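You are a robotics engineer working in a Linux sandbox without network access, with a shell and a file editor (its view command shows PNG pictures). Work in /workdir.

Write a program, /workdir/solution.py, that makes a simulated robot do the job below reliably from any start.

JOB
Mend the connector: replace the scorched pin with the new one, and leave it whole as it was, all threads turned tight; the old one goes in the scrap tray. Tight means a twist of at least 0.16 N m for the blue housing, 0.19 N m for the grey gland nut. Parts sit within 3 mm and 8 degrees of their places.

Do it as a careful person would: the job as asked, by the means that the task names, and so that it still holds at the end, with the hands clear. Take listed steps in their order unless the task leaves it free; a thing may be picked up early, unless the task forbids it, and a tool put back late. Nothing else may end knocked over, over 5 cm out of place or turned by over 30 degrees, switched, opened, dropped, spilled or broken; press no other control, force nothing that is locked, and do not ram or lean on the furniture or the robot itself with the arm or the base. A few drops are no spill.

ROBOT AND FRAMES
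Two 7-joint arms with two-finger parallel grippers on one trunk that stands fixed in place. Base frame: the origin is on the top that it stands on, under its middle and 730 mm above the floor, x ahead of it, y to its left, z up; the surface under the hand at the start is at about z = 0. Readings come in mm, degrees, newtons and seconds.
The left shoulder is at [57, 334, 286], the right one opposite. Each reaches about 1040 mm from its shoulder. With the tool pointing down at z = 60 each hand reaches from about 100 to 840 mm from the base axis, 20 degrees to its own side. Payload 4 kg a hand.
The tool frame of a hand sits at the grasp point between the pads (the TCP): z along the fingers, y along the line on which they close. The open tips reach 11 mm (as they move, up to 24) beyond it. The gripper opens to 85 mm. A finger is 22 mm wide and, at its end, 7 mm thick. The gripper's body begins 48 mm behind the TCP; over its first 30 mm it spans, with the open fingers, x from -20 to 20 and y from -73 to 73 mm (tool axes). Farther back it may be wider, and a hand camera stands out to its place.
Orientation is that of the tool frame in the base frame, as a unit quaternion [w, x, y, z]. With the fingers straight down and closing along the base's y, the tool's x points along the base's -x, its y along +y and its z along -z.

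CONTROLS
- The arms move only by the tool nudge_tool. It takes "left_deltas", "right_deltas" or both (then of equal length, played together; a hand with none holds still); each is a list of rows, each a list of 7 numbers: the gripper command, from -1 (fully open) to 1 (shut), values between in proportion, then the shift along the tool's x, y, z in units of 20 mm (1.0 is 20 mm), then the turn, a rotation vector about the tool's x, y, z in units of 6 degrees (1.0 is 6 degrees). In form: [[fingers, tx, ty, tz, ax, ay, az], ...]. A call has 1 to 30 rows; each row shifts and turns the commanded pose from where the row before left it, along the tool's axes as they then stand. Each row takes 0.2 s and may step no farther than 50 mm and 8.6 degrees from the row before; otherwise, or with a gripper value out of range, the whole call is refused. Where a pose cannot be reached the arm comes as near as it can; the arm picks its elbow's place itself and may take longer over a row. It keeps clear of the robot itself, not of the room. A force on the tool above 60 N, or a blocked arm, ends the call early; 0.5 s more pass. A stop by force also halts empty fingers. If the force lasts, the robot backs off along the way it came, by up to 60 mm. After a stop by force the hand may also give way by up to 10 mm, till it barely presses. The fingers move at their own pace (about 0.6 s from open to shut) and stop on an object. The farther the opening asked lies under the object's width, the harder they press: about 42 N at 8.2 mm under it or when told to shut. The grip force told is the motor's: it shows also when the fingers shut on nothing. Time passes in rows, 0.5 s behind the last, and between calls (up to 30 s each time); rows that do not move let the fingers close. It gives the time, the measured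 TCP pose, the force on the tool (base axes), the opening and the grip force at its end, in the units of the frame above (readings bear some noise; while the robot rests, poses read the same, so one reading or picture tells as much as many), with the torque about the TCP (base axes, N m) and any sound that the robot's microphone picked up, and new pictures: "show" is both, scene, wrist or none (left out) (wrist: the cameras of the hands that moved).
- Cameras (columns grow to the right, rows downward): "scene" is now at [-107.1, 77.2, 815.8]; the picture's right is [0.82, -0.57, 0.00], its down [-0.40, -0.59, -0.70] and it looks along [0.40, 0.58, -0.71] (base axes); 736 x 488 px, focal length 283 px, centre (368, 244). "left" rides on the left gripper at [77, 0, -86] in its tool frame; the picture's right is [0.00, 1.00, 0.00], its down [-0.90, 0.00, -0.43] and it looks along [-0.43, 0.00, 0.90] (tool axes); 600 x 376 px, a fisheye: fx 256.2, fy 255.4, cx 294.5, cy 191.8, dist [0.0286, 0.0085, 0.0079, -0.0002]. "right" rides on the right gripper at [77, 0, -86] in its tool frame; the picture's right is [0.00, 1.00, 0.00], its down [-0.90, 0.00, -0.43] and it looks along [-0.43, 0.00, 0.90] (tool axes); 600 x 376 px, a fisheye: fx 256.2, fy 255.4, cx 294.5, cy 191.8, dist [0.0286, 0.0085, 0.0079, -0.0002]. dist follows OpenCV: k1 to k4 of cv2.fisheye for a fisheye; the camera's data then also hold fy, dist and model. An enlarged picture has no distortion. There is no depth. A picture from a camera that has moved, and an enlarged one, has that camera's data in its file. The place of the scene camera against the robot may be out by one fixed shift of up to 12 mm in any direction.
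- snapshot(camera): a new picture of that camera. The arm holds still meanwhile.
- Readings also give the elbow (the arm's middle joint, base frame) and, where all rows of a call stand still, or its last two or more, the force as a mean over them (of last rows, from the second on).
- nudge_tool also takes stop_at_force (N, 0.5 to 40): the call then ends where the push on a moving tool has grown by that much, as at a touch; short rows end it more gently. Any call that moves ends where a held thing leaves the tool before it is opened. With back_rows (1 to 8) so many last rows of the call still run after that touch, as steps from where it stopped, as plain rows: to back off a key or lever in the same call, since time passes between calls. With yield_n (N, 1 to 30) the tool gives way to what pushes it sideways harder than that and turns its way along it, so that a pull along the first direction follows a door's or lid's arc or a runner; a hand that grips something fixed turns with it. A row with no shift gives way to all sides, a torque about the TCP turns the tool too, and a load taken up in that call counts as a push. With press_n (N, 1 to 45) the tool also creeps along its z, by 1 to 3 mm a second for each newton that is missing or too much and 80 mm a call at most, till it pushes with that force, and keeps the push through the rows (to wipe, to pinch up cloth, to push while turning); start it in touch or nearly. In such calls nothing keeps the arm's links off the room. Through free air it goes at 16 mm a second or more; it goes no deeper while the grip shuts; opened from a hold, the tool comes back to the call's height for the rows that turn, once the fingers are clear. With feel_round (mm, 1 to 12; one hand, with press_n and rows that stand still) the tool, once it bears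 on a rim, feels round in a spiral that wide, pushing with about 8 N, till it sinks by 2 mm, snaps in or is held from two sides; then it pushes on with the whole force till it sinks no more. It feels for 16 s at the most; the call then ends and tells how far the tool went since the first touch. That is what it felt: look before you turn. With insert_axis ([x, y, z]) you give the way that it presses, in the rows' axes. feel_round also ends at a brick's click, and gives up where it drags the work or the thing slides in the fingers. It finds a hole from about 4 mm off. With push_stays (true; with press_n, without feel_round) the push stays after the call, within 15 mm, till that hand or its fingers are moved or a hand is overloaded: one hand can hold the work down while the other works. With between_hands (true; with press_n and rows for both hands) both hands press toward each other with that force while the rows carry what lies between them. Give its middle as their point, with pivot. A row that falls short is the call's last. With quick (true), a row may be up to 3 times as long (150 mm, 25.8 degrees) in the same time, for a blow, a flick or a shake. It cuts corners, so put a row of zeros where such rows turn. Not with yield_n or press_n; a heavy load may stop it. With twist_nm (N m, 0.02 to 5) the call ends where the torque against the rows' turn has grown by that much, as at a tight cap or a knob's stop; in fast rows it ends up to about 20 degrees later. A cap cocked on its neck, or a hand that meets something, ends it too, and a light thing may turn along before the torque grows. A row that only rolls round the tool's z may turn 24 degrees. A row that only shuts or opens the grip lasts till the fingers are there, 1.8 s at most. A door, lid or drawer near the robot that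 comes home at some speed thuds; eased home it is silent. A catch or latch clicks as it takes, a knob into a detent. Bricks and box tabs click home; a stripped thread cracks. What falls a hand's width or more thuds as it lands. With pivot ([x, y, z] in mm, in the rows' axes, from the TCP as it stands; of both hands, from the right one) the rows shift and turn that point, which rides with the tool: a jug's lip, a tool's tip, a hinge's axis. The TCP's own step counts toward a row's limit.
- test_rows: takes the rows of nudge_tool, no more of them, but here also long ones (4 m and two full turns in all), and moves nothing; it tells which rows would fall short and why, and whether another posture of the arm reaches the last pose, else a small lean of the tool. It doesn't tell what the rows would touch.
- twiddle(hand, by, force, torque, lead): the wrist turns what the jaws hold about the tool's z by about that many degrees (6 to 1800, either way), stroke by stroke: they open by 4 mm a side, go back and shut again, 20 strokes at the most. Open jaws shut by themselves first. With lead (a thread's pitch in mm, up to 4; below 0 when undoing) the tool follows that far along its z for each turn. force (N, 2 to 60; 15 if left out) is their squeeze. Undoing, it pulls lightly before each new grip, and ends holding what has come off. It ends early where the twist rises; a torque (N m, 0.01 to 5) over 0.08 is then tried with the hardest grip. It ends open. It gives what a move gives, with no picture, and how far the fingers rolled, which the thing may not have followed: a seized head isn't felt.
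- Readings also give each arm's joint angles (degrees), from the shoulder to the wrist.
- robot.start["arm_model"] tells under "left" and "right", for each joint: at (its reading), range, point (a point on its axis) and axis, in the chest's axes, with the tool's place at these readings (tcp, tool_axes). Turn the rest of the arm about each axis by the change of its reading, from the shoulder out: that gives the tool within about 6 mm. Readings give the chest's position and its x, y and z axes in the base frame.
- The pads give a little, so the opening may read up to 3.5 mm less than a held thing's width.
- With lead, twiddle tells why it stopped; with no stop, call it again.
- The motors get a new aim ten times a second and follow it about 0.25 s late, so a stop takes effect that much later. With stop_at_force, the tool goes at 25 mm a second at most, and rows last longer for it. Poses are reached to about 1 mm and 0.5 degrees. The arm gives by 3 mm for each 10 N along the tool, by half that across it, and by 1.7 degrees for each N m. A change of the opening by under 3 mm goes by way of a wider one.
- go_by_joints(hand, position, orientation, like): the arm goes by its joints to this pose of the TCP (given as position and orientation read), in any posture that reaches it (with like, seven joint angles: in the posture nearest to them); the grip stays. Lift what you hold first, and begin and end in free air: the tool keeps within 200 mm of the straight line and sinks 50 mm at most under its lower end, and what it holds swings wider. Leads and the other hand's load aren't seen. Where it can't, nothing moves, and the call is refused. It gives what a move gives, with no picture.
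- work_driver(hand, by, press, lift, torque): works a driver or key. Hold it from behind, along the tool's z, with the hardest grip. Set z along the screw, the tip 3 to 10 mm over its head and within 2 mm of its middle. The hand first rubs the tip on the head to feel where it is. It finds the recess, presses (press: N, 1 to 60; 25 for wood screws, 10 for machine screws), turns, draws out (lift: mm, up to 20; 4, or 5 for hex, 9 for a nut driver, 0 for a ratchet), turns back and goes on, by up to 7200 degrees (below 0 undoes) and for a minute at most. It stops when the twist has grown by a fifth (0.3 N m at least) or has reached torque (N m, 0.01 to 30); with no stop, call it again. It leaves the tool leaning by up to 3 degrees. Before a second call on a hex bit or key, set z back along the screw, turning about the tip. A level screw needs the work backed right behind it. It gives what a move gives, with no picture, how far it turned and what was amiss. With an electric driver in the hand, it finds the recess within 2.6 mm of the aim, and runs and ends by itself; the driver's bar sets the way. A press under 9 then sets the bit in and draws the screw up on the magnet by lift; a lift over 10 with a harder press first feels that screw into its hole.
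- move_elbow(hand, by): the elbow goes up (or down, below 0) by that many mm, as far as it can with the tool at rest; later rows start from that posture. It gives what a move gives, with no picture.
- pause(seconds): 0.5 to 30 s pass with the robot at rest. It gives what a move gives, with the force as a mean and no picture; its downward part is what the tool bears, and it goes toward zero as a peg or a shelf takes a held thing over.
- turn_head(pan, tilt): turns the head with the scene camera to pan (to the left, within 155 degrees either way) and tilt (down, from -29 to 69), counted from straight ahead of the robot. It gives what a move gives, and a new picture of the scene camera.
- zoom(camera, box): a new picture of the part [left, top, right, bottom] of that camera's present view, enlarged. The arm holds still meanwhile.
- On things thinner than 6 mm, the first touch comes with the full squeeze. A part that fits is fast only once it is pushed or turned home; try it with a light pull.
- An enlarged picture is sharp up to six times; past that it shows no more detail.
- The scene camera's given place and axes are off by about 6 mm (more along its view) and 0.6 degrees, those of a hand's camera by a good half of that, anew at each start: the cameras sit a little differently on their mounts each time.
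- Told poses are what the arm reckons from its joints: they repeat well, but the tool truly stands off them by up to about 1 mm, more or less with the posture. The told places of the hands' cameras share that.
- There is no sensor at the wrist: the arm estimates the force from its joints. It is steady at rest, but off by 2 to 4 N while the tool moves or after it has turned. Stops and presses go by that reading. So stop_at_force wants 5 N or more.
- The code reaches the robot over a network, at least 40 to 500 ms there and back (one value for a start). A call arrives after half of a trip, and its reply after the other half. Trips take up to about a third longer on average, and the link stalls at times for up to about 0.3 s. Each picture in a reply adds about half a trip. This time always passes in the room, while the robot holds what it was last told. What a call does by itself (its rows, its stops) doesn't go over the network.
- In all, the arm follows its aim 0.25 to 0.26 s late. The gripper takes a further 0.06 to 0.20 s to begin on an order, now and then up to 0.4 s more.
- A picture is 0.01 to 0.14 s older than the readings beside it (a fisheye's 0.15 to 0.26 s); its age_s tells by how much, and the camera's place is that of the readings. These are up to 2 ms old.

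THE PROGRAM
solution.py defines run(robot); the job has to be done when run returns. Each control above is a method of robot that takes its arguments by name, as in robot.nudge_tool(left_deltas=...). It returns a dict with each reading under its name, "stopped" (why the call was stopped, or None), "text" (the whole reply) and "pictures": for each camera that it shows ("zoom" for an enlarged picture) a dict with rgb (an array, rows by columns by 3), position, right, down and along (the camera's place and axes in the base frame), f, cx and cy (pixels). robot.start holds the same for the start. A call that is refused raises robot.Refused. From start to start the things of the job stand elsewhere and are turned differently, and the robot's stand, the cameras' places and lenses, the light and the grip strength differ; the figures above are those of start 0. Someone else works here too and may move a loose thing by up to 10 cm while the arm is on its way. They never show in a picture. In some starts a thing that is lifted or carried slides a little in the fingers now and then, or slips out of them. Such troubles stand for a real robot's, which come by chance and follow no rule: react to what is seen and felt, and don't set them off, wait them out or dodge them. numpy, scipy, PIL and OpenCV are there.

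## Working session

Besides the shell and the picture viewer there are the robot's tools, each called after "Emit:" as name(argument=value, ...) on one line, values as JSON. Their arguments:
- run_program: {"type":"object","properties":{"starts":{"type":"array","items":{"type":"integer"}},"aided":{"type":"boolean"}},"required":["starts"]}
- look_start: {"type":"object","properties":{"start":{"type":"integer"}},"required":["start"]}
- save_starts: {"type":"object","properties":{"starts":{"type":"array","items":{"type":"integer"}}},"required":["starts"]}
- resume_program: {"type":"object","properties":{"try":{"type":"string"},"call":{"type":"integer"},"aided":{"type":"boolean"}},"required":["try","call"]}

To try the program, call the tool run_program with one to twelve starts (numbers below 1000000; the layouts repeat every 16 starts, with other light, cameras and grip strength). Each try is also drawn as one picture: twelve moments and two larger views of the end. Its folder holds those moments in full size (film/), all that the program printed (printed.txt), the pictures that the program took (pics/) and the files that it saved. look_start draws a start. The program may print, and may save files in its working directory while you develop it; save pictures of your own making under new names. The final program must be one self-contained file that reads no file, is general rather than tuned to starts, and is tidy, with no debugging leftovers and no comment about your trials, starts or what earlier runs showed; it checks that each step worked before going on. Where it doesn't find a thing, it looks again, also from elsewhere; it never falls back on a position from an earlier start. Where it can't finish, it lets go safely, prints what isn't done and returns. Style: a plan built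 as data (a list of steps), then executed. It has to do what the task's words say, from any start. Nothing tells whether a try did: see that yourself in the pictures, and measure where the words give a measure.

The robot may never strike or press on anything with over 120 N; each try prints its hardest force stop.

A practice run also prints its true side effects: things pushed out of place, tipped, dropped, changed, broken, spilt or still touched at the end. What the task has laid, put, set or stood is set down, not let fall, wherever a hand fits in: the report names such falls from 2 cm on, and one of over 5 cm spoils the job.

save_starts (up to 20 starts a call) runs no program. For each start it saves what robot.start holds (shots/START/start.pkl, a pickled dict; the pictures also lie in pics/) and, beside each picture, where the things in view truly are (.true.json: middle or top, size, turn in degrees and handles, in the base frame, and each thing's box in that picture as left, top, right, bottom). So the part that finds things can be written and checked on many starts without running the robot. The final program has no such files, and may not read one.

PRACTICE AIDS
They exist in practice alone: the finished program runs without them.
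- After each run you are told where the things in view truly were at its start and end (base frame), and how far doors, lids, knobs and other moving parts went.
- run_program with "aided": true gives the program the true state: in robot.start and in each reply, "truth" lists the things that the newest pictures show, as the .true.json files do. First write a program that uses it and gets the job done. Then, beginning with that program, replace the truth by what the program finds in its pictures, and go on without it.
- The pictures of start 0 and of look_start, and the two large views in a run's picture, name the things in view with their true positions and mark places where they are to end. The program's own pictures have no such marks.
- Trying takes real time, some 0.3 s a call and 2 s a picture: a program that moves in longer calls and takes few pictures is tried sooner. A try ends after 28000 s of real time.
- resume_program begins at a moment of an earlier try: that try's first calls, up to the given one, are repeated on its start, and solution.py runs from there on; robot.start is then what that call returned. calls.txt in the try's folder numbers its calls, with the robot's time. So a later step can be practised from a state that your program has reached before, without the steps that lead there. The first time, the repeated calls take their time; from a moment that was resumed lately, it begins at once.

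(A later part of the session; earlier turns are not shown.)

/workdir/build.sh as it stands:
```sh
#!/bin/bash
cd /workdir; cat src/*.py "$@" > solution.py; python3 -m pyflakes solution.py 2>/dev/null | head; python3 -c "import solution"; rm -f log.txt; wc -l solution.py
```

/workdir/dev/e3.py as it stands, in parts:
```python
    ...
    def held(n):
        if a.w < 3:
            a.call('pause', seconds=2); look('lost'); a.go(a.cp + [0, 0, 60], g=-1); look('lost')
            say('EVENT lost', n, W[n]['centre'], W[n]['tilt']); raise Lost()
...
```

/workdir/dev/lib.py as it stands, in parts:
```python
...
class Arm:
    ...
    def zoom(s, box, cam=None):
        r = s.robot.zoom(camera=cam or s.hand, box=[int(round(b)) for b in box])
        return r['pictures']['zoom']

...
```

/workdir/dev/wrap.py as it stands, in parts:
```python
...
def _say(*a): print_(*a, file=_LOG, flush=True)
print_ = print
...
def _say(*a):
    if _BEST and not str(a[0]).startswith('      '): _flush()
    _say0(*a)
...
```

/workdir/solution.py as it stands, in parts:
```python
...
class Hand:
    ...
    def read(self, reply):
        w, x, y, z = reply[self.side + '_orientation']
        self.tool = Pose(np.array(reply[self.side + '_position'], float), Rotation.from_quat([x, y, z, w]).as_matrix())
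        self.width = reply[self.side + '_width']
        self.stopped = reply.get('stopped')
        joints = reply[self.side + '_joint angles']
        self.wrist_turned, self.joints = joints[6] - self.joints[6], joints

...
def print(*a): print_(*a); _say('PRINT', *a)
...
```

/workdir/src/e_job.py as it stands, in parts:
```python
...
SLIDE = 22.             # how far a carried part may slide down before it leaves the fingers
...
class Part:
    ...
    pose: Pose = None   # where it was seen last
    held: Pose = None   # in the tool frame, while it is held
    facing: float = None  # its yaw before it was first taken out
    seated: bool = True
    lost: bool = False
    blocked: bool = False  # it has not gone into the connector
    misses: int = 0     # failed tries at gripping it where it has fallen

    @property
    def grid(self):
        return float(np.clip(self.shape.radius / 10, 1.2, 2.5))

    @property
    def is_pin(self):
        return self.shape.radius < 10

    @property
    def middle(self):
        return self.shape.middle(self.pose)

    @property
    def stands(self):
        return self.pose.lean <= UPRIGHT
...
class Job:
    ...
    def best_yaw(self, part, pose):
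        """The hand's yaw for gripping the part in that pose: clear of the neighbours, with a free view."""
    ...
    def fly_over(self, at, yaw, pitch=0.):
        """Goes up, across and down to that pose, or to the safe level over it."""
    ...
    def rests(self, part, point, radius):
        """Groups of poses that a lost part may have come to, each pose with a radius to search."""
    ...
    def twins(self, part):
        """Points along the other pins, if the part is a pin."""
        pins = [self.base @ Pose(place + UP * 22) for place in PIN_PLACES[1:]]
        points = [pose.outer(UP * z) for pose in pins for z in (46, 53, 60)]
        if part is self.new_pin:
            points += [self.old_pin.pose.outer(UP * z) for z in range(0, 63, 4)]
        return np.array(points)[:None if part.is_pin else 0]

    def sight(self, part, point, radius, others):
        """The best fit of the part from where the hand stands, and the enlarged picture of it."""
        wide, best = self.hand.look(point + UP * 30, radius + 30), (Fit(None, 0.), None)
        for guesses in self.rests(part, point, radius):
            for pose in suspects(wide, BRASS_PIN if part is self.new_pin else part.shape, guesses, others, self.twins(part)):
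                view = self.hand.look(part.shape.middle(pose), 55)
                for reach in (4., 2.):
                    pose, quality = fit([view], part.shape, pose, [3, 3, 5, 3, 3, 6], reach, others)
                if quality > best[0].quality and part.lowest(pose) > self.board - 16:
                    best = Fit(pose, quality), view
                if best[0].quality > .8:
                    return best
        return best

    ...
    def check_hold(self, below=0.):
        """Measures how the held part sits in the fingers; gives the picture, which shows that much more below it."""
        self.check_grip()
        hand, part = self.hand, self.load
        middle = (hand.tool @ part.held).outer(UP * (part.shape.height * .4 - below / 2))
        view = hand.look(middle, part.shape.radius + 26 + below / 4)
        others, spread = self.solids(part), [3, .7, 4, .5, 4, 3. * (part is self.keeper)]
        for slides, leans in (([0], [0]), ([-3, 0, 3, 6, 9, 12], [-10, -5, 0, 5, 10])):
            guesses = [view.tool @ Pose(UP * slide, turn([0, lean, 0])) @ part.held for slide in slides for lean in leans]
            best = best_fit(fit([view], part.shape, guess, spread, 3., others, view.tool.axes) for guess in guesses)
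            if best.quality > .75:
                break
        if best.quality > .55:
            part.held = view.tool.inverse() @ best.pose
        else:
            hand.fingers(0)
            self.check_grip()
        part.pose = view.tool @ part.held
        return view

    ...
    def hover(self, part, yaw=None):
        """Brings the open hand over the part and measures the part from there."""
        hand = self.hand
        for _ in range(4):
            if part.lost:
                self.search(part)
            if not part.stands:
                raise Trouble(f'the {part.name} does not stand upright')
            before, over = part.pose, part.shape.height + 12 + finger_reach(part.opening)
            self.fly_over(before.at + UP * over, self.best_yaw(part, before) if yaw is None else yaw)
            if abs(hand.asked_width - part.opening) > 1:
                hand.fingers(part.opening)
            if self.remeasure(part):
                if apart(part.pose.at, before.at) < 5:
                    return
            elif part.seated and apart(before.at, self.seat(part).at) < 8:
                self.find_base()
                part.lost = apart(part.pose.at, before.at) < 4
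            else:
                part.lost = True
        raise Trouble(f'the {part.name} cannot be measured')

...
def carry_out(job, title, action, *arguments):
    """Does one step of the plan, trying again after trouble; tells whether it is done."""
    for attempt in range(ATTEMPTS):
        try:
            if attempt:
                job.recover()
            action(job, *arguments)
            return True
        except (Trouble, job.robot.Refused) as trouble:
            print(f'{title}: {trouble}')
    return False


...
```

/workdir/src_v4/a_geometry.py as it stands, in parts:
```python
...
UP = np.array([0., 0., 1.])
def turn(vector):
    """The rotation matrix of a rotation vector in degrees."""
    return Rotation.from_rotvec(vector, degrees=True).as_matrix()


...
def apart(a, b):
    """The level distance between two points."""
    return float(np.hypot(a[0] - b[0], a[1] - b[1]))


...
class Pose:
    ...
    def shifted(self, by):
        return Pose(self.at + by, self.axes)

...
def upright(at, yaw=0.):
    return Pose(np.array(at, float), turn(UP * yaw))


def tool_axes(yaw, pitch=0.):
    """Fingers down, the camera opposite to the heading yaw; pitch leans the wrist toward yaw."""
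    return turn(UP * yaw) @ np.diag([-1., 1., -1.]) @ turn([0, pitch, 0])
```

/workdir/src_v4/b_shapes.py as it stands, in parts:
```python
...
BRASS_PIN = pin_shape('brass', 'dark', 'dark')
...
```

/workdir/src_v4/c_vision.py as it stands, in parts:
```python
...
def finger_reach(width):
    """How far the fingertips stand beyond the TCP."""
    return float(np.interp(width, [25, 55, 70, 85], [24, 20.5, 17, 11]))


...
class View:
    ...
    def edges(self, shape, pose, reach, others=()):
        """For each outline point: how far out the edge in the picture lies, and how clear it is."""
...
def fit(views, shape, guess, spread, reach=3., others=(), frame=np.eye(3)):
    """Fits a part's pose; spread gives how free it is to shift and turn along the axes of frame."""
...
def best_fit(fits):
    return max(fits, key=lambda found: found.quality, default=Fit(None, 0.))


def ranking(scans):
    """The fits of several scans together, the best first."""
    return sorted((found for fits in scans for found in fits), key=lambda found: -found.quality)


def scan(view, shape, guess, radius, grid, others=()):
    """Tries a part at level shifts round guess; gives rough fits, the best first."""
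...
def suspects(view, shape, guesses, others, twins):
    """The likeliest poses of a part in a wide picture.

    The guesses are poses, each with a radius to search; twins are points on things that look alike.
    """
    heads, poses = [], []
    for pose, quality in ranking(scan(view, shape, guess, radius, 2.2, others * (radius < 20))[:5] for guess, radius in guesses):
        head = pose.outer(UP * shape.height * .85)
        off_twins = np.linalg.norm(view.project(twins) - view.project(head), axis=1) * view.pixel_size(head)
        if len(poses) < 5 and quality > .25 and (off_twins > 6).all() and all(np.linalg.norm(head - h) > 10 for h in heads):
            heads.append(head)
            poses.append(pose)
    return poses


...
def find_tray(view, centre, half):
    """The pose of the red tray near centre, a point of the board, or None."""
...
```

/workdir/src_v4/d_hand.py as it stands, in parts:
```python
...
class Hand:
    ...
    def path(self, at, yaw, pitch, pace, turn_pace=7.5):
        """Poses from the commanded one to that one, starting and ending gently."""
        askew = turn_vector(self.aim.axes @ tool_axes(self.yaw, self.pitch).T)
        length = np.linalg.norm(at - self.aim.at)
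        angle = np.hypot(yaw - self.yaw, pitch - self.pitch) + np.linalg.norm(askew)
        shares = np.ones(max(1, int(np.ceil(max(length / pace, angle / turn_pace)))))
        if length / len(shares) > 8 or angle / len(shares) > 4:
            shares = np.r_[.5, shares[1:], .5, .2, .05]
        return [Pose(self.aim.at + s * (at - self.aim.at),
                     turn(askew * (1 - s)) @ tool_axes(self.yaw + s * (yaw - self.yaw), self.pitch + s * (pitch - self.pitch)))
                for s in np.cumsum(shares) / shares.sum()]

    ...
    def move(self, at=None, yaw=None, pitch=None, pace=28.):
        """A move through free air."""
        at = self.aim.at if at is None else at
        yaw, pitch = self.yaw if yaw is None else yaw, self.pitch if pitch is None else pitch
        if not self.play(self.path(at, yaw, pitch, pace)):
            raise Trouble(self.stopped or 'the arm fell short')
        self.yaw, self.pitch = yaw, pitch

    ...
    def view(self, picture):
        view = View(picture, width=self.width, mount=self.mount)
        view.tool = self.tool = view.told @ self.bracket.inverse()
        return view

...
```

```bash
cd /workdir; sed -n 192,201p runs/013_start6/log.txt | cut -c1-220; echo; sed -n 27,35p runs/016_start12/log.txt | cut -c1-220; echo;  sed -n 104,112p runs/017_start3/log.txt | cut -c1-220; echo; sed -n 135,139p runs/034_start31/log.txt | cut -c1-220; ls runs | wc -l
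```

```text
[go] t=332.6 p=[562.5, 668.2, 93.6] yaw=-134.9 tilt=[0.1 0.3] f=[1.4, 1.9, -0.3] mz=-0.05 w=80.3 gf=0.1 j7=-16.9
[go] t=334.9 p=[562.6, 668.2, 68.6] yaw=-134.9 tilt=[0.1 0.3] f=[0.4, 0.2, -1.2] mz=-0.05 w=80.3 gf=0.1 j7=-17.0
[settle] t=336.1 p=[562.9, 668.3, 68.1] yaw=-135.4 tilt=[0.1 0.3] f=[0.2, 0.9, -0.7] mz=-0.01 w=80.3 gf=0.1 j7=-16.5
[settle] t=337.4 p=[563.4, 668.1, 68.2] yaw=-135.0 tilt=[-0.  -0.3] f=[1.1, 0.0, -0.9] mz=-0.06 w=80.3 gf=0.1 j7=-16.7
[settle] t=338.6 p=[563.1, 668.1, 67.7] yaw=-135.0 tilt=[-0.  -0.3] f=[-0.7, 1.8, -0.9] mz=0.0 w=80.3 gf=0.0 j7=-16.7
[grip blue housing] t=340.6 p=[563.1, 667.8, 68.3] yaw=-134.8 tilt=[-0.1 -0.1] f=[0.8, 1.0, 0.1] mz=-0.03 w=54.9 gf=40.3 j7=-16.7
[lift] t=344.5 p=[562.9, 667.6, 128.9] yaw=-134.8 tilt=[ 0.3 -0. ] f=[-0.7, 2.1, 1.2] mz=-0.14 w=0.0 gf=31.9 j7=-16.0 STOP
     >> stopped in row 10 (left hand): the held thing left the tool; the commanded pose is now the measured one
   T lifted blue housing [560.0, 673.0, 49.0] 37.0 0 rel [ 1.6 -6.1 79.9]
   T lifted grey gland nut [560.0, 673.0, 87.0] 37.0 0 rel [ 1.7 -6.  41.9]

   T undone blue housing [400.0, 548.0, 113.0] -94.0 0 rel [ 0.5  0.  19.2]
   T undone grey gland nut [400.0, 548.0, 151.0] -94.0 0 rel [  0.5  -0.1 -18.8]
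[lift] t=64.3 p=[400.1, 547.6, 197.2] yaw=-24.6 tilt=[-0.  -0.1] f=[0.8, 1.2, -0.9] mz=-0.26 w=54.4 gf=0.3 j7=-141.9
   T lifted blue housing [399.0, 552.0, 113.0] -109.0 5 rel [ 2.9  3.7 84.2]
   T lifted grey gland nut [399.0, 555.0, 151.0] -109.0 5 rel [ 4.1  6.4 46.2]
[carry] t=65.5 p=[400.8, 548.3, 196.3] yaw=-24.6 tilt=[-0.  -0.1] f=[1.5, 1.1, 0.3] mz=-0.23 w=0.0 gf=31.4 j7=-141.8 STOP
     >> stopped in row 2 (left hand): the held thing left the tool; the commanded pose is now the measured one
[pause] t=68.2 p=[400.8, 548.2, 196.4] yaw=-24.6 tilt=[-0.  -0.1] f=[1.5, 1.6, 0.3] mz=-0.23 w=0.0 gf=31.1 j7=-141.8
   T lost black cord clamp [399.0, 548.0, 119.0] -139.0 0 rel [ 1.6 -0.8 77.4]

[go] t=167.0 p=[403.8, 559.9, 139.8] yaw=-105.0 tilt=[0. 0.] f=[-0.2, -0.9, 0.7] mz=-0.1 w=21.8 gf=0.2 j7=-77.4
[go] t=168.4 p=[403.3, 559.5, 128.9] yaw=-105.0 tilt=[-0.  -0.2] f=[-1.0, -0.9, 0.6] mz=-0.1 w=21.8 gf=0.0 j7=-78.1
[go] t=170.1 p=[403.2, 560.1, 103.9] yaw=-105.0 tilt=[-0.  -0.2] f=[-0.9, -0.3, -0.1] mz=-0.06 w=21.8 gf=0.1 j7=-79.9
[settle] t=171.1 p=[404.2, 560.4, 104.0] yaw=-105.0 tilt=[0. 0.] f=[-2.7, -1.1, -0.6] mz=-0.14 w=21.8 gf=0.1 j7=-80.6
[grip scorched pin] t=172.5 p=[403.2, 560.6, 104.6] yaw=-105.0 tilt=[-0.2  0. ] f=[-3.9, -0.8, -0.3] mz=-0.15 w=8.8 gf=43.6 j7=-80.5
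[go] t=174.8 p=[403.8, 559.9, 135.7] yaw=-105.1 tilt=[0. 0.] f=[-1.0, -0.2, 1.0] mz=0.01 w=0.0 gf=35.0 j7=-77.2 STOP
     >> stopped in row 7 (left hand): the held thing left the tool; the commanded pose is now the measured one
[pause] t=177.4 p=[403.7, 560.0, 135.7] yaw=-105.0 tilt=[0. 0.] f=[-1.0, -0.3, 0.9] mz=0.0 w=0.0 gf=35.2 j7=-77.2
   T lost scorched pin [404.0, 560.0, 63.0] -132.0 0 rel [ 0.1  0.3 72.7]

#105 move<grasp<take<scrap t=215 p=[401.9, 560.4, 135.8] yaw=-104 pit=-0.3 f=[-1.0, 0.0, 1.0] w=22.4 j=[-32, 26, 2, -40] 
#106 feel<lower<grasp<take<scrap t=217 p=[401.7, 560.0, 103.5] yaw=-104 pit=-0.3 f=[1.0, 1.0, 1.0] w=22.4 j=[-33, 29, 0, -40] 
#107 fingers<close_on<grasp<take<scrap t=218 p=[402.2, 560.0, 103.9] yaw=-104 pit=-0.3 f=[2.0, 0.0, 1.0] w=9.0 j=[-33, 29, 0, -40] 
#108 feel<take<scrap t=220 p=[401.6, 560.5, 138.5] yaw=-104 pit=-0.3 f=[0.0, -0.0, -0.0] w=0.0 j=[-33, 26, 1, -40] stopped in row 9 (left hand): the held thing left the tool
#109 check_grip<take<scrap t=223 p=[401.6, 560.4, 138.6] yaw=-104 pit=-0.3 f=[-0.0, -0.0, -0.0] w=0.0 j=[-33, 26, 1, -40] 
117
```

```bash
cd /workdir && ./build.sh && awk 'length>120{print FILENAME": "FNR": "length": "$0}' src/*.py; python3 - <<'EOF'
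import re,ast
s=open('/workdir/solution.py').read()
t=ast.parse(s)
names=[n.name for n in ast.walk(t) if isinstance(n,(ast.FunctionDef,ast.ClassDef))]+[x.id for n in t.body if isinstance(n,ast.Assign) for x in ast.walk(n.targets[0]) if isinstance(x,ast.Name)]
for n in names:
    if len(re.findall(r'\b'+n+r'\b',s))<2: print('unused',n)
EOF
grep -n "#" solution.py | grep -v -- "-----" | cut -c1-150
```

```text
1516 solution.py
src/c_vision.py: 173: 124:         points, across, gaps, weights = map(np.concatenate, zip(*(view.edges(shape, pose, band, others) for view in views)))
src/c_vision.py: 220: 129:     for pose, quality in ranking(scan(view, shape, guess, radius, 2.2, others * (radius < 20))[:5] for guess, radius in guesses):
src/c_vision.py: 223: 124:         if len(poses) < 5 and quality > .25 and (off_twins > 6).all() and all(np.linalg.norm(head - h) > 10 for h in heads):
src/c_vision.py: 259: 126:                 starts += [found.pose for rise in (-5, 0, 5) for found in scan(view, shape, guess.shifted(UP * rise), 18, 2.)]
src/d_hand.py: 63: 127:                      turn(askew * (1 - s)) @ tool_axes(self.yaw + s * (yaw - self.yaw), self.pitch + s * (pitch - self.pitch)))
src/d_hand.py: 146: 125:         return self.view(self.robot.zoom(camera=self.side, box=[u - half, v - half, u + half, v + half])['pictures']['zoom'])
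src/e_job.py: 255: 123:             best = best_fit(fit([view], shape, upright(ranked[0].pose.at, self.base.yaw + turned), [4, 4, .1, 0, 0, 5], 4.)
src/e_job.py: 288: 125:             for pose in suspects(wide, BRASS_PIN if part is self.new_pin else part.shape, guesses, others, self.twins(part)):
src/e_job.py: 335: 122:             guesses = [view.tool @ Pose(UP * slide, turn([0, lean, 0])) @ part.held for slide in slides for lean in leans]
src/e_job.py: 503: 122:         """Whether the hand is in reach, and that clear of all that is higher than the tray, as it lays the part there."""
src/e_job.py: 602: 123:         hand.move(hand.aim.at - hand.aim.axis * (part.shape.height + 12 + finger_reach(part.opening) - part.grip), pace=12)
src/e_job.py: 650: 131:         trays = [(apart(tray.at, view.camera.at), tray) for view in views for tray in [find_tray(view, self.base.at, 320)] if tray]
src/e_job.py: 655: 131:         guesses = [pose for view in views for pose, _ in scan(view, stocked, upright(self.base.at + 2 * UP), 240, 1.3, others)[:6]]
src/e_job.py: 658: 125:             return sum(found.quality for found in ranking(scan(view, stocked, pose, 1.3, 1.3, others) for view in views)[:3])
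unused run
unused __matmul__
unused __add__
183:# The holder with the shroud and its white insert; heights count from the board's top.
656:BOARD_LEVEL = 10.       # the board's top, as a first guess
657:LEAD, THREAD = 3., 6.   # the housing's thread: its pitch and its length
659:STROKE = 260.           # of the wrist when screwing
660:LEAN = -25.             # of the hand when it lays a part down, away from the shoulder
661:PITCHES = -25., 68.     # the hand's limits when it stands a part up
662:CLEARANCE = 15.         # between what travels and what it passes over
663:SLIDE = 22.             # how far a carried part may slide down before it leaves the fingers
664:UPRIGHT = 7.            # the greatest lean of a part that counts as standing
672:    grip: float         # the TCP's height over the foot when it is held
673:    width: float        # at the grip
674:    opening: float      # of the fingers round it
675:    seat: np.ndarray    # its foot in the connector, from the board under the connector's middle
676:    depth: float        # how far it rises from its seat before it is free
677:    under: str = None   # the part that goes in before it
678:    lying: float = 90.  # its lean when it has fallen over
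679:    pose: Pose = None   # where it was seen last
680:    held: Pose = None   # in the tool frame, while it is held
681:    facing: float = None  # its yaw before it was first taken out
684:    blocked: bool = False  # it has not gone into the connector
685:    misses: int = 0     # failed tries at gripping it where it has fallen
```

```bash
cd /workdir && python3 - <<'EOF'
def edit(p, pairs):
    s=open(p).read()
    for a,b in pairs:
        assert s.count(a)==1,(p,s.count(a),a)
        s=s.replace(a,b)
    open(p,'w').write(s)
edit('src/c_vision.py',[
("""        points, across, gaps, weights = map(np.concatenate, zip(*(view.edges(shape, pose, band, others) for view in views)))
""","""        edges = [view.edges(shape, pose, band, others) for view in views]
        points, across, gaps, weights = map(np.concatenate, zip(*edges))
"""),
("""    heads, poses = [], []
    for pose, quality in ranking(scan(view, shape, guess, radius, 2.2, others * (radius < 20))[:5] for guess, radius in guesses):
""","""    rough = ranking(scan(view, shape, guess, radius, 2.2, others * (radius < 20))[:5] for guess, radius in guesses)
    heads, poses = [], []
    for pose, quality in rough:
"""),
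("""        if len(poses) < 5 and quality > .25 and (off_twins > 6).all() and all(np.linalg.norm(head - h) > 10 for h in heads):
""","""        distinct = (off_twins > 6).all() and all(np.linalg.norm(head - other) > 10 for other in heads)
        if distinct and quality > .25 and len(poses) < 5:
"""),
("""                starts += [found.pose for rise in (-5, 0, 5) for found in scan(view, shape, guess.shifted(UP * rise), 18, 2.)]
""","""                starts += [found.pose for rise in (-5, 0, 5)
                           for found in scan(view, shape, guess.shifted(UP * rise), 18, 2.)]
"""),
])
edit('src/d_hand.py',[
("""        return [Pose(self.aim.at + s * (at - self.aim.at),
                     turn(askew * (1 - s)) @ tool_axes(self.yaw + s * (yaw - self.yaw), self.pitch + s * (pitch - self.pitch)))
""","""        start, change = np.array([self.yaw, self.pitch]), np.array([yaw - self.yaw, pitch - self.pitch])
        return [Pose(self.aim.at + s * (at - self.aim.at), turn(askew * (1 - s)) @ tool_axes(*(start + s * change)))
"""),
("""        return self.view(self.robot.zoom(camera=self.side, box=[u - half, v - half, u + half, v + half])['pictures']['zoom'])
""","""        reply = self.robot.zoom(camera=self.side, box=[u - half, v - half, u + half, v + half])
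        return self.view(reply['pictures']['zoom'])
"""),
])
edit('src/e_job.py',[
("""            best = best_fit(fit([view], shape, upright(ranked[0].pose.at, self.base.yaw + turned), [4, 4, .1, 0, 0, 5], 4.)
                            for turned in range(-48, 49, 8))
""","""            guesses = [upright(ranked[0].pose.at, self.base.yaw + turned) for turned in range(-48, 49, 8)]
            best = best_fit(fit([view], shape, guess, [4, 4, .1, 0, 0, 5], 4.) for guess in guesses)
"""),
("""        for guesses in self.rests(part, point, radius):
            for pose in suspects(wide, BRASS_PIN if part is self.new_pin else part.shape, guesses, others, self.twins(part)):
""","""        from_afar = BRASS_PIN if part is self.new_pin else part.shape
        for guesses in self.rests(part, point, radius):
            for pose in suspects(wide, from_afar, guesses, others, self.twins(part)):
"""),
("""        for slides, leans in (([0], [0]), ([-3, 0, 3, 6, 9, 12], [-10, -5, 0, 5, 10])):
            guesses = [view.tool @ Pose(UP * slide, turn([0, lean, 0])) @ part.held for slide in slides for lean in leans]
""","""        for shifts in ([(0, 0)], product(np.arange(-3, SLIDE, 3), range(-10, 11, 5))):
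            guesses = [view.tool @ Pose(UP * slide, turn([0, lean, 0])) @ part.held for slide, lean in shifts]
"""),
('''        """Whether the hand is in reach, and that clear of all that is higher than the tray, as it lays the part there."""
''','''        """Whether the hand can lay the part there, that clear of all that is higher than the tray."""
'''),
("""        hand.move(hand.aim.at - hand.aim.axis * (part.shape.height + 12 + finger_reach(part.opening) - part.grip), pace=12)
""","""        hand.move(hand.aim.at - hand.aim.axis * (part.over - part.grip), pace=12)
"""),
("""            before, over = part.pose, part.shape.height + 12 + finger_reach(part.opening)
            self.fly_over(before.at + UP * over, self.best_yaw(part, before) if yaw is None else yaw)
""","""            before = part.pose
            self.fly_over(before.at + UP * part.over, self.best_yaw(part, before) if yaw is None else yaw)
"""),
("""    @property
    def is_pin(self):""","""    @property
    def over(self):
        \"\"\"The TCP's height over the foot at which the open fingers are clear of the part.\"\"\"
        return self.shape.height + 12 + finger_reach(self.opening)

    @property
    def is_pin(self):"""),
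("""        trays = [(apart(tray.at, view.camera.at), tray) for view in views for tray in [find_tray(view, self.base.at, 320)] if tray]
        if not trays:
""","""        trays = [(apart(tray.at, view.camera.at), tray) for view in views
                 for tray in [find_tray(view, self.base.at, 320)] if tray]
        if not trays:
"""),
("""        guesses = [pose for view in views for pose, _ in scan(view, stocked, upright(self.base.at + 2 * UP), 240, 1.3, others)[:6]]
""","""        middle = upright(self.base.at + 2 * UP)
        guesses = [found.pose for view in views for found in scan(view, stocked, middle, 240, 1.3, others)[:6]]
"""),
("""            return sum(found.quality for found in ranking(scan(view, stocked, pose, 1.3, 1.3, others) for view in views)[:3])
""","""            fits = ranking(scan(view, stocked, pose, 1.3, 1.3, others) for view in views)
            return sum(found.quality for found in fits[:3])
"""),
("""    grip: float         # the TCP's height over the foot when it is held
    width: float        # at the grip
    opening: float      # of the fingers round it
    seat: np.ndarray    # its foot in the connector, from the board under the connector's middle
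    depth: float        # how far it rises from its seat before it is free
    under: str = None   # the part that goes in before it
    lying: float = 90.  # its lean when it has fallen over
    pose: Pose = None   # where it was seen last
    held: Pose = None   # in the tool frame, while it is held
    facing: float = None  # its yaw before it was first taken out
    seated: bool = True
    lost: bool = False
    blocked: bool = False  # it has not gone into the connector
    misses: int = 0     # failed tries at gripping it where it has fallen
""","""    grip: float             # the TCP's height over the foot when it is held
    width: float            # at the grip
    opening: float          # of the fingers round it
    seat: np.ndarray        # its foot in the connector, from the board under the connector's middle
    depth: float            # how far it rises from its seat before it is free
    under: str = None       # the part that goes in before it
    lying: float = 90.      # its lean when it has fallen over
    pose: Pose = None       # where it was seen last
    held: Pose = None       # in the tool frame, while it is held
    facing: float = None    # its yaw before it was first taken out
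    seated: bool = True     # it sits in the connector
    lost: bool = False      # it has to be looked for
    blocked: bool = False   # something keeps it out of the connector
    misses: int = 0         # failed tries at gripping it where it has fallen
"""),
("        except (Trouble, job.robot.Refused) as trouble:","        except (Trouble, job.robot.Refused, ValueError) as trouble:"),
])
EOF
cat > dev/slid.py <<'EOF'

# ======== development fault injection: parts hang lower in the fingers than the program thinks
import random as _random
_close = Job.close_on
def _close_on(self, part):
    if not part.stands or (part is self.housing and part.seated): return _close(self, part)
    most = {'housing': 19, 'liner': 18, 'keeper': 5}.get(part.name, 10)
    d = _random.uniform(.5, 1) * most
    _say('FAULT slid', part.name, round(d, 1)); print_('FAULT slid', part.name, round(d, 1))
    self.hand.move(self.hand.aim.at + UP * d, pace=5)
    _close(self, part)
    part.held.at[2] -= d
Job.close_on = _close_on
ATTEMPTS = 5
EOF
./build.sh dev/wrap.py dev/slid.py; awk 'length>120{print FILENAME": "FNR": "length": "$0}' src/*.py
```

```text
1619 solution.py
```

Emit:
run_program(starts=[1,5,6,10,13,15])

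```text
start 1: the program ran to its end; ended at 579 s after 325 calls; force stops 0; side effects: none; picture: runs/038_start1/film.png
truly, at the start (base frame, mm): new pin middle [354.0, 424.0, 43.0], turned -135.0 degrees; black cord clamp middle [400.0, 548.0, 119.0], turned -135.0 degrees; blue shroud middle [399.0, 548.0, 49.0], turned -135.0 degrees; blue housing middle [400.0, 548.0, 105.0], turned -135.0 degrees; grey gland nut middle [400.0, 548.0, 143.0], turned -135.0 degrees; scrap top [251.0, 470.0, 14.0], turned -135.0 degrees; steel holder middle [400.0, 548.0, 28.0], turned -135.0 degrees; repair work board middle [400.0, 548.0, 20.0], turned -135.0 degrees; scrap tray middle [251.0, 470.0, 21.0], turned -135.0 degrees; black skirt ring middle [509.0, 431.0, 14.0], turned -135.0 degrees; brass lamp shell middle [460.0, 382.0, 13.0], turned -135.0 degrees; blue switch module middle [417.0, 332.0, 13.0], turned -135.0 degrees; switch bar leaflet middle [513.0, -103.0, 133.0], turned -135.0 degrees; grey back box middle [346.0, 64.0, 13.0], turned -135.0 degrees; white outlet module middle [375.0, 290.0, 11.0], turned -135.0 degrees; black skirt ring middle [562.0, 378.0, 14.0], turned -135.0 degrees
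truly, at the end (base frame, mm): new pin middle [403.0, 560.0, 63.0], turned -134.0 degrees; blue pin middle [387.0, 544.0, 63.0], turned -135.0 degrees; green pin middle [409.0, 538.0, 63.0], turned -136.0 degrees; red pin keeper middle [400.0, 547.0, 92.0], turned -137.0 degrees; black cord clamp middle [399.0, 546.0, 119.0], turned -135.0 degrees; blue shroud middle [399.0, 548.0, 49.0], turned -135.0 degrees; blue housing middle [397.0, 544.0, 112.0], turned 155.0 degrees; grey gland nut middle [396.0, 543.0, 150.0], turned 155.0 degrees; scorched pin middle [259.0, 487.0, 19.0], turned 162.0 degrees; scrap top [245.0, 473.0, 14.0], turned -135.0 degrees; steel holder middle [400.0, 548.0, 28.0], turned -135.0 degrees; repair work board middle [399.0, 548.0, 20.0], turned -135.0 degrees; black skirt ring middle [509.0, 431.0, 14.0], turned -135.0 degrees; scrap tray middle [245.0, 473.0, 21.0], turned -135.0 degrees; brass lamp shell middle [460.0, 382.0, 13.0], turned -135.0 degrees; blue switch module middle [417.0, 332.0, 13.0], turned -135.0 degrees
FAULT slid liner 16.4
FAULT slid keeper 4.4
FAULT slid scorched pin 9.9
FAULT slid new pin 9.8
FAULT slid keeper 4.1
put back the pin keeper: the fingers did not close on the keeper
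FAULT slid keeper 2.7
FAULT slid liner 13.2
FAULT slid housing 12.8
put back the housing: the housing does not sit where it was put
screw the housing tight: the connector is not to be seen
screw the housing tight: the connector is not to be seen
screw the housing tight: the connector is not to be seen
screw the housing tight: the connector is not to be seen
screw the housing tight: the connector is not to be seen
Not done: screw the housing tight; screw the gland nut tight

start 5: the program ran to its end; ended at 499 s after 261 calls; force stops 0; side effects: none; picture: runs/038_start5/film.png
truly, at the start (base frame, mm): new pin middle [354.0, 424.0, 43.0], turned -135.0 degrees; black cord clamp middle [400.0, 548.0, 119.0], turned -135.0 degrees; blue shroud middle [399.0, 548.0, 49.0], turned -135.0 degrees; blue housing middle [400.0, 548.0, 105.0], turned -135.0 degrees; grey gland nut middle [400.0, 548.0, 143.0], turned -135.0 degrees; scrap top [251.0, 470.0, 14.0], turned -135.0 degrees; switch bar leaflet middle [513.0, -103.0, 133.0], turned -135.0 degrees; grey back box middle [346.0, 64.0, 13.0], turned -135.0 degrees; frame rest middle [410.0, 0.0, 5.0], turned -135.0 degrees; white face plate middle [332.0, -78.0, 15.0], turned -135.0 degrees; black grid middle [488.0, 78.0, 15.0], turned -135.0 degrees; steel holder middle [400.0, 548.0, 28.0], turned -135.0 degrees; cream dimmer knob middle [247.0, -71.0, 8.0], turned -135.0 degrees; repair work board middle [400.0, 548.0, 20.0], turned -135.0 degrees; red rocker middle [209.0, -32.0, 6.0], turned -135.0 degrees; black skirt ring middle [509.0, 431.0, 14.0], turned -135.0 degrees
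truly, at the end (base frame, mm): new pin middle [405.0, 561.0, 63.0], turned -138.0 degrees; blue pin middle [388.0, 546.0, 63.0], turned -138.0 degrees; black cord clamp middle [400.0, 549.0, 119.0], turned -138.0 degrees; blue shroud middle [400.0, 549.0, 49.0], turned -138.0 degrees; blue housing middle [400.0, 549.0, 105.0], turned 152.0 degrees; grey gland nut middle [400.0, 549.0, 143.0], turned 152.0 degrees; scorched pin middle [254.0, 473.0, 19.0], turned 160.0 degrees; scrap top [252.0, 471.0, 14.0], turned -135.0 degrees; switch bar leaflet middle [513.0, -103.0, 133.0], turned -135.0 degrees; steel holder middle [400.0, 549.0, 28.0], turned -138.0 degrees; frame rest middle [410.0, 0.0, 5.0], turned -135.0 degrees; grey back box middle [346.0, 64.0, 13.0], turned -135.0 degrees; repair work board middle [400.0, 548.0, 20.0], turned -135.0 degrees; white face plate middle [332.0, -78.0, 15.0], turned -135.0 degrees; black grid middle [488.0, 78.0, 15.0], turned -135.0 degrees; cream dimmer knob middle [247.0, -71.0, 8.0], turned -135.0 degrees
FAULT slid liner 12.9
FAULT slid keeper 2.7
FAULT slid scorched pin 5.1
FAULT slid new pin 6.0
FAULT slid keeper 3.4
FAULT slid liner 11.1
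FAULT slid housing 10.2
The connector is mended and the scorched pin lies in the scrap tray.

start 6: the program ran to its end; ended at 573 s after 261 calls; force stops 0; side effects: none; picture: runs/038_start6/film.png
truly, at the start (base frame, mm): new pin middle [354.0, 424.0, 43.0], turned -135.0 degrees; black cord clamp middle [400.0, 548.0, 119.0], turned -135.0 degrees; blue shroud middle [399.0, 548.0, 49.0], turned -135.0 degrees; blue housing middle [400.0, 548.0, 105.0], turned -135.0 degrees; grey gland nut middle [400.0, 548.0, 143.0], turned -135.0 degrees; scrap top [251.0, 470.0, 14.0], turned -135.0 degrees; grey back box middle [346.0, 64.0, 13.0], turned -135.0 degrees; switch bar leaflet middle [513.0, -103.0, 133.0], turned -135.0 degrees; frame rest middle [410.0, 0.0, 5.0], turned -135.0 degrees; black grid middle [488.0, 78.0, 15.0], turned -135.0 degrees; white face plate middle [332.0, -78.0, 15.0], turned -135.0 degrees; red switch module middle [481.0, 184.0, 13.0], turned -135.0 degrees; cream dimmer knob middle [247.0, -71.0, 8.0], turned -135.0 degrees; steel holder middle [400.0, 548.0, 28.0], turned -135.0 degrees; grey dimmer module middle [428.0, 237.0, 14.0], turned -135.0 degrees; red rocker middle [209.0, -32.0, 6.0], turned -135.0 degrees
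truly, at the end (base frame, mm): new pin middle [403.0, 562.0, 63.0], turned -139.0 degrees; blue pin middle [387.0, 548.0, 63.0], turned -139.0 degrees; green pin middle [407.0, 540.0, 63.0], turned -139.0 degrees; black cord clamp middle [400.0, 550.0, 119.0], turned -138.0 degrees; blue shroud middle [399.0, 550.0, 49.0], turned -139.0 degrees; blue housing middle [399.0, 550.0, 105.0], turned 152.0 degrees; grey gland nut middle [399.0, 550.0, 143.0], turned 152.0 degrees; scorched pin middle [252.0, 476.0, 19.0], turned 148.0 degrees; scrap top [251.0, 471.0, 14.0], turned -135.0 degrees; steel holder middle [399.0, 550.0, 28.0], turned -139.0 degrees; grey back box middle [346.0, 64.0, 13.0], turned -135.0 degrees; repair work board middle [400.0, 549.0, 20.0], turned -135.0 degrees; switch bar leaflet middle [513.0, -103.0, 133.0], turned -135.0 degrees; frame rest middle [410.0, 0.0, 5.0], turned -135.0 degrees; black grid middle [488.0, 78.0, 15.0], turned -135.0 degrees; white face plate middle [332.0, -78.0, 15.0], turned -135.0 degrees
FAULT slid liner 13.8
FAULT slid keeper 3.0
FAULT slid scorched pin 9.5
FAULT slid new pin 9.9
FAULT slid keeper 3.1
FAULT slid liner 16.0
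FAULT slid housing 16.1
The connector is mended and the scorched pin lies in the scrap tray.

start 10: the program ran to its end; ended at 511 s after 264 calls; force stops 0; side effects: none; picture: runs/038_start10/film.png
truly, at the start (base frame, mm): new pin middle [354.0, 424.0, 43.0], turned -135.0 degrees; black cord clamp middle [400.0, 548.0, 119.0], turned -135.0 degrees; blue shroud middle [399.0, 548.0, 49.0], turned -135.0 degrees; blue housing middle [400.0, 548.0, 105.0], turned -135.0 degrees; grey gland nut middle [400.0, 548.0, 143.0], turned -135.0 degrees; scrap top [251.0, 470.0, 14.0], turned -135.0 degrees; switch bar leaflet middle [513.0, -103.0, 133.0], turned -135.0 degrees; grey back box middle [346.0, 64.0, 13.0], turned -135.0 degrees; frame rest middle [410.0, 0.0, 5.0], turned -135.0 degrees; white face plate middle [332.0, -78.0, 15.0], turned -135.0 degrees; black grid middle [488.0, 78.0, 15.0], turned -135.0 degrees; cream dimmer knob middle [247.0, -71.0, 8.0], turned -135.0 degrees; black skirt ring middle [509.0, 431.0, 14.0], turned -135.0 degrees; steel holder middle [400.0, 548.0, 28.0], turned -135.0 degrees; brass lamp shell middle [460.0, 382.0, 13.0], turned -135.0 degrees; red rocker middle [209.0, -32.0, 6.0], turned -135.0 degrees
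truly, at the end (base frame, mm): new pin middle [402.0, 561.0, 63.0], turned -136.0 degrees; blue pin middle [386.0, 546.0, 63.0], turned -137.0 degrees; red pin keeper middle [399.0, 549.0, 92.0], turned -137.0 degrees; black cord clamp middle [399.0, 549.0, 119.0], turned -135.0 degrees; blue shroud middle [399.0, 548.0, 49.0], turned -136.0 degrees; blue housing middle [399.0, 548.0, 105.0], turned 154.0 degrees; grey gland nut middle [399.0, 548.0, 143.0], turned 154.0 degrees; scorched pin middle [246.0, 476.0, 19.0], turned 148.0 degrees; scrap top [251.0, 470.0, 14.0], turned -135.0 degrees; steel holder middle [399.0, 548.0, 28.0], turned -136.0 degrees; repair work board middle [399.0, 548.0, 20.0], turned -135.0 degrees; switch bar leaflet middle [513.0, -103.0, 133.0], turned -135.0 degrees; black skirt ring middle [509.0, 431.0, 14.0], turned -135.0 degrees; scrap tray middle [251.0, 470.0, 21.0], turned -135.0 degrees; brass lamp shell middle [460.0, 382.0, 13.0], turned -135.0 degrees; grey back box middle [346.0, 64.0, 13.0], turned -135.0 degrees
FAULT slid liner 15.1
FAULT slid keeper 3.0
FAULT slid scorched pin 7.0
FAULT slid new pin 7.0
FAULT slid keeper 4.8
put back the pin keeper: the fingers did not close on the keeper
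FAULT slid keeper 3.0
FAULT slid liner 9.9
FAULT slid housing 18.0
The connector is mended and the scorched pin lies in the scrap tray.

start 13: the program ran to its end; ended at 481 s after 261 calls; force stops 0; side effects: none; picture: runs/038_start13/film.png
truly, at the start (base frame, mm): new pin middle [354.0, 424.0, 43.0], turned -135.0 degrees; black cord clamp middle [400.0, 548.0, 119.0], turned -135.0 degrees; blue shroud middle [399.0, 548.0, 49.0], turned -135.0 degrees; blue housing middle [400.0, 548.0, 105.0], turned -135.0 degrees; grey gland nut middle [400.0, 548.0, 143.0], turned -135.0 degrees; scrap top [258.0, 445.0, 14.0], turned 47.0 degrees; switch bar leaflet middle [513.0, -103.0, 133.0], turned -135.0 degrees; grey back box middle [346.0, 64.0, 13.0], turned -135.0 degrees; frame rest middle [410.0, 0.0, 5.0], turned -135.0 degrees; black grid middle [488.0, 78.0, 15.0], turned -135.0 degrees; white face plate middle [332.0, -78.0, 15.0], turned -135.0 degrees; cream dimmer knob middle [247.0, -71.0, 8.0], turned -135.0 degrees; red switch module middle [481.0, 184.0, 13.0], turned -135.0 degrees; red rocker middle [209.0, -32.0, 6.0], turned -135.0 degrees; grey dimmer module middle [428.0, 237.0, 14.0], turned -135.0 degrees; orange lens middle [205.0, -113.0, 7.0], turned -135.0 degrees
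truly, at the end (base frame, mm): new pin middle [405.0, 561.0, 63.0], turned -139.0 degrees; blue pin middle [388.0, 546.0, 63.0], turned -139.0 degrees; green pin middle [409.0, 539.0, 63.0], turned -139.0 degrees; black cord clamp middle [401.0, 549.0, 119.0], turned -139.0 degrees; blue shroud middle [400.0, 548.0, 49.0], turned -139.0 degrees; blue housing middle [400.0, 548.0, 105.0], turned 151.0 degrees; grey gland nut middle [400.0, 548.0, 143.0], turned 151.0 degrees; scorched pin middle [260.0, 448.0, 19.0], turned 154.0 degrees; scrap top [259.0, 445.0, 14.0], turned 48.0 degrees; steel holder middle [400.0, 548.0, 28.0], turned -139.0 degrees; switch bar leaflet middle [513.0, -103.0, 133.0], turned -135.0 degrees; grey back box middle [346.0, 64.0, 13.0], turned -135.0 degrees; repair work board middle [400.0, 548.0, 20.0], turned -135.0 degrees; frame rest middle [410.0, 0.0, 5.0], turned -135.0 degrees; black grid middle [488.0, 78.0, 15.0], turned -135.0 degrees; white face plate middle [332.0, -78.0, 15.0], turned -135.0 degrees
FAULT slid liner 11.1
FAULT slid keeper 3.8
FAULT slid scorched pin 7.7
FAULT slid new pin 8.3
FAULT slid keeper 3.1
FAULT slid liner 12.3
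FAULT slid housing 15.3
The connector is mended and the scorched pin lies in the scrap tray.

start 15: the program ran to its end; ended at 500 s after 258 calls; force stops 0; side effects: none; picture: runs/038_start15/film.png
truly, at the start (base frame, mm): new pin middle [354.0, 424.0, 43.0], turned -135.0 degrees; black cord clamp middle [400.0, 548.0, 119.0], turned -135.0 degrees; blue shroud middle [399.0, 548.0, 49.0], turned -135.0 degrees; blue housing middle [400.0, 548.0, 105.0], turned -135.0 degrees; grey gland nut middle [400.0, 548.0, 143.0], turned -135.0 degrees; scrap top [251.0, 470.0, 14.0], turned -135.0 degrees; switch bar leaflet middle [513.0, -103.0, 133.0], turned -135.0 degrees; grey back box middle [346.0, 64.0, 13.0], turned -135.0 degrees; frame rest middle [410.0, 0.0, 5.0], turned -135.0 degrees; white face plate middle [332.0, -78.0, 15.0], turned -135.0 degrees; black grid middle [488.0, 78.0, 15.0], turned -135.0 degrees; steel holder middle [400.0, 548.0, 28.0], turned -135.0 degrees; cream dimmer knob middle [247.0, -71.0, 8.0], turned -135.0 degrees; repair work board middle [400.0, 548.0, 20.0], turned -135.0 degrees; red rocker middle [209.0, -32.0, 6.0], turned -135.0 degrees; red switch module middle [481.0, 184.0, 13.0], turned -135.0 degrees
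truly, at the end (base frame, mm): new pin middle [403.0, 560.0, 63.0], turned -140.0 degrees; blue pin middle [386.0, 546.0, 63.0], turned -140.0 degrees; green pin middle [407.0, 538.0, 63.0], turned -139.0 degrees; black cord clamp middle [398.0, 548.0, 119.0], turned -139.0 degrees; blue shroud middle [399.0, 549.0, 49.0], turned -140.0 degrees; blue housing middle [399.0, 549.0, 105.0], turned 146.0 degrees; grey gland nut middle [399.0, 549.0, 143.0], turned 146.0 degrees; scorched pin middle [254.0, 476.0, 19.0], turned 158.0 degrees; scrap top [251.0, 470.0, 14.0], turned -135.0 degrees; steel holder middle [399.0, 549.0, 28.0], turned -140.0 degrees; switch bar leaflet middle [513.0, -103.0, 133.0], turned -135.0 degrees; grey back box middle [346.0, 64.0, 13.0], turned -135.0 degrees; repair work board middle [399.0, 548.0, 20.0], turned -135.0 degrees; frame rest middle [410.0, 0.0, 5.0], turned -135.0 degrees; white face plate middle [332.0, -78.0, 15.0], turned -135.0 degrees; black grid middle [488.0, 78.0, 15.0], turned -135.0 degrees
FAULT slid liner 13.4
FAULT slid keeper 4.6
FAULT slid scorched pin 6.2
FAULT slid new pin 7.8
FAULT slid keeper 4.1
FAULT slid liner 14.0
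FAULT slid housing 10.4
The connector is mended and the scorched pin lies in the scrap tray.
```

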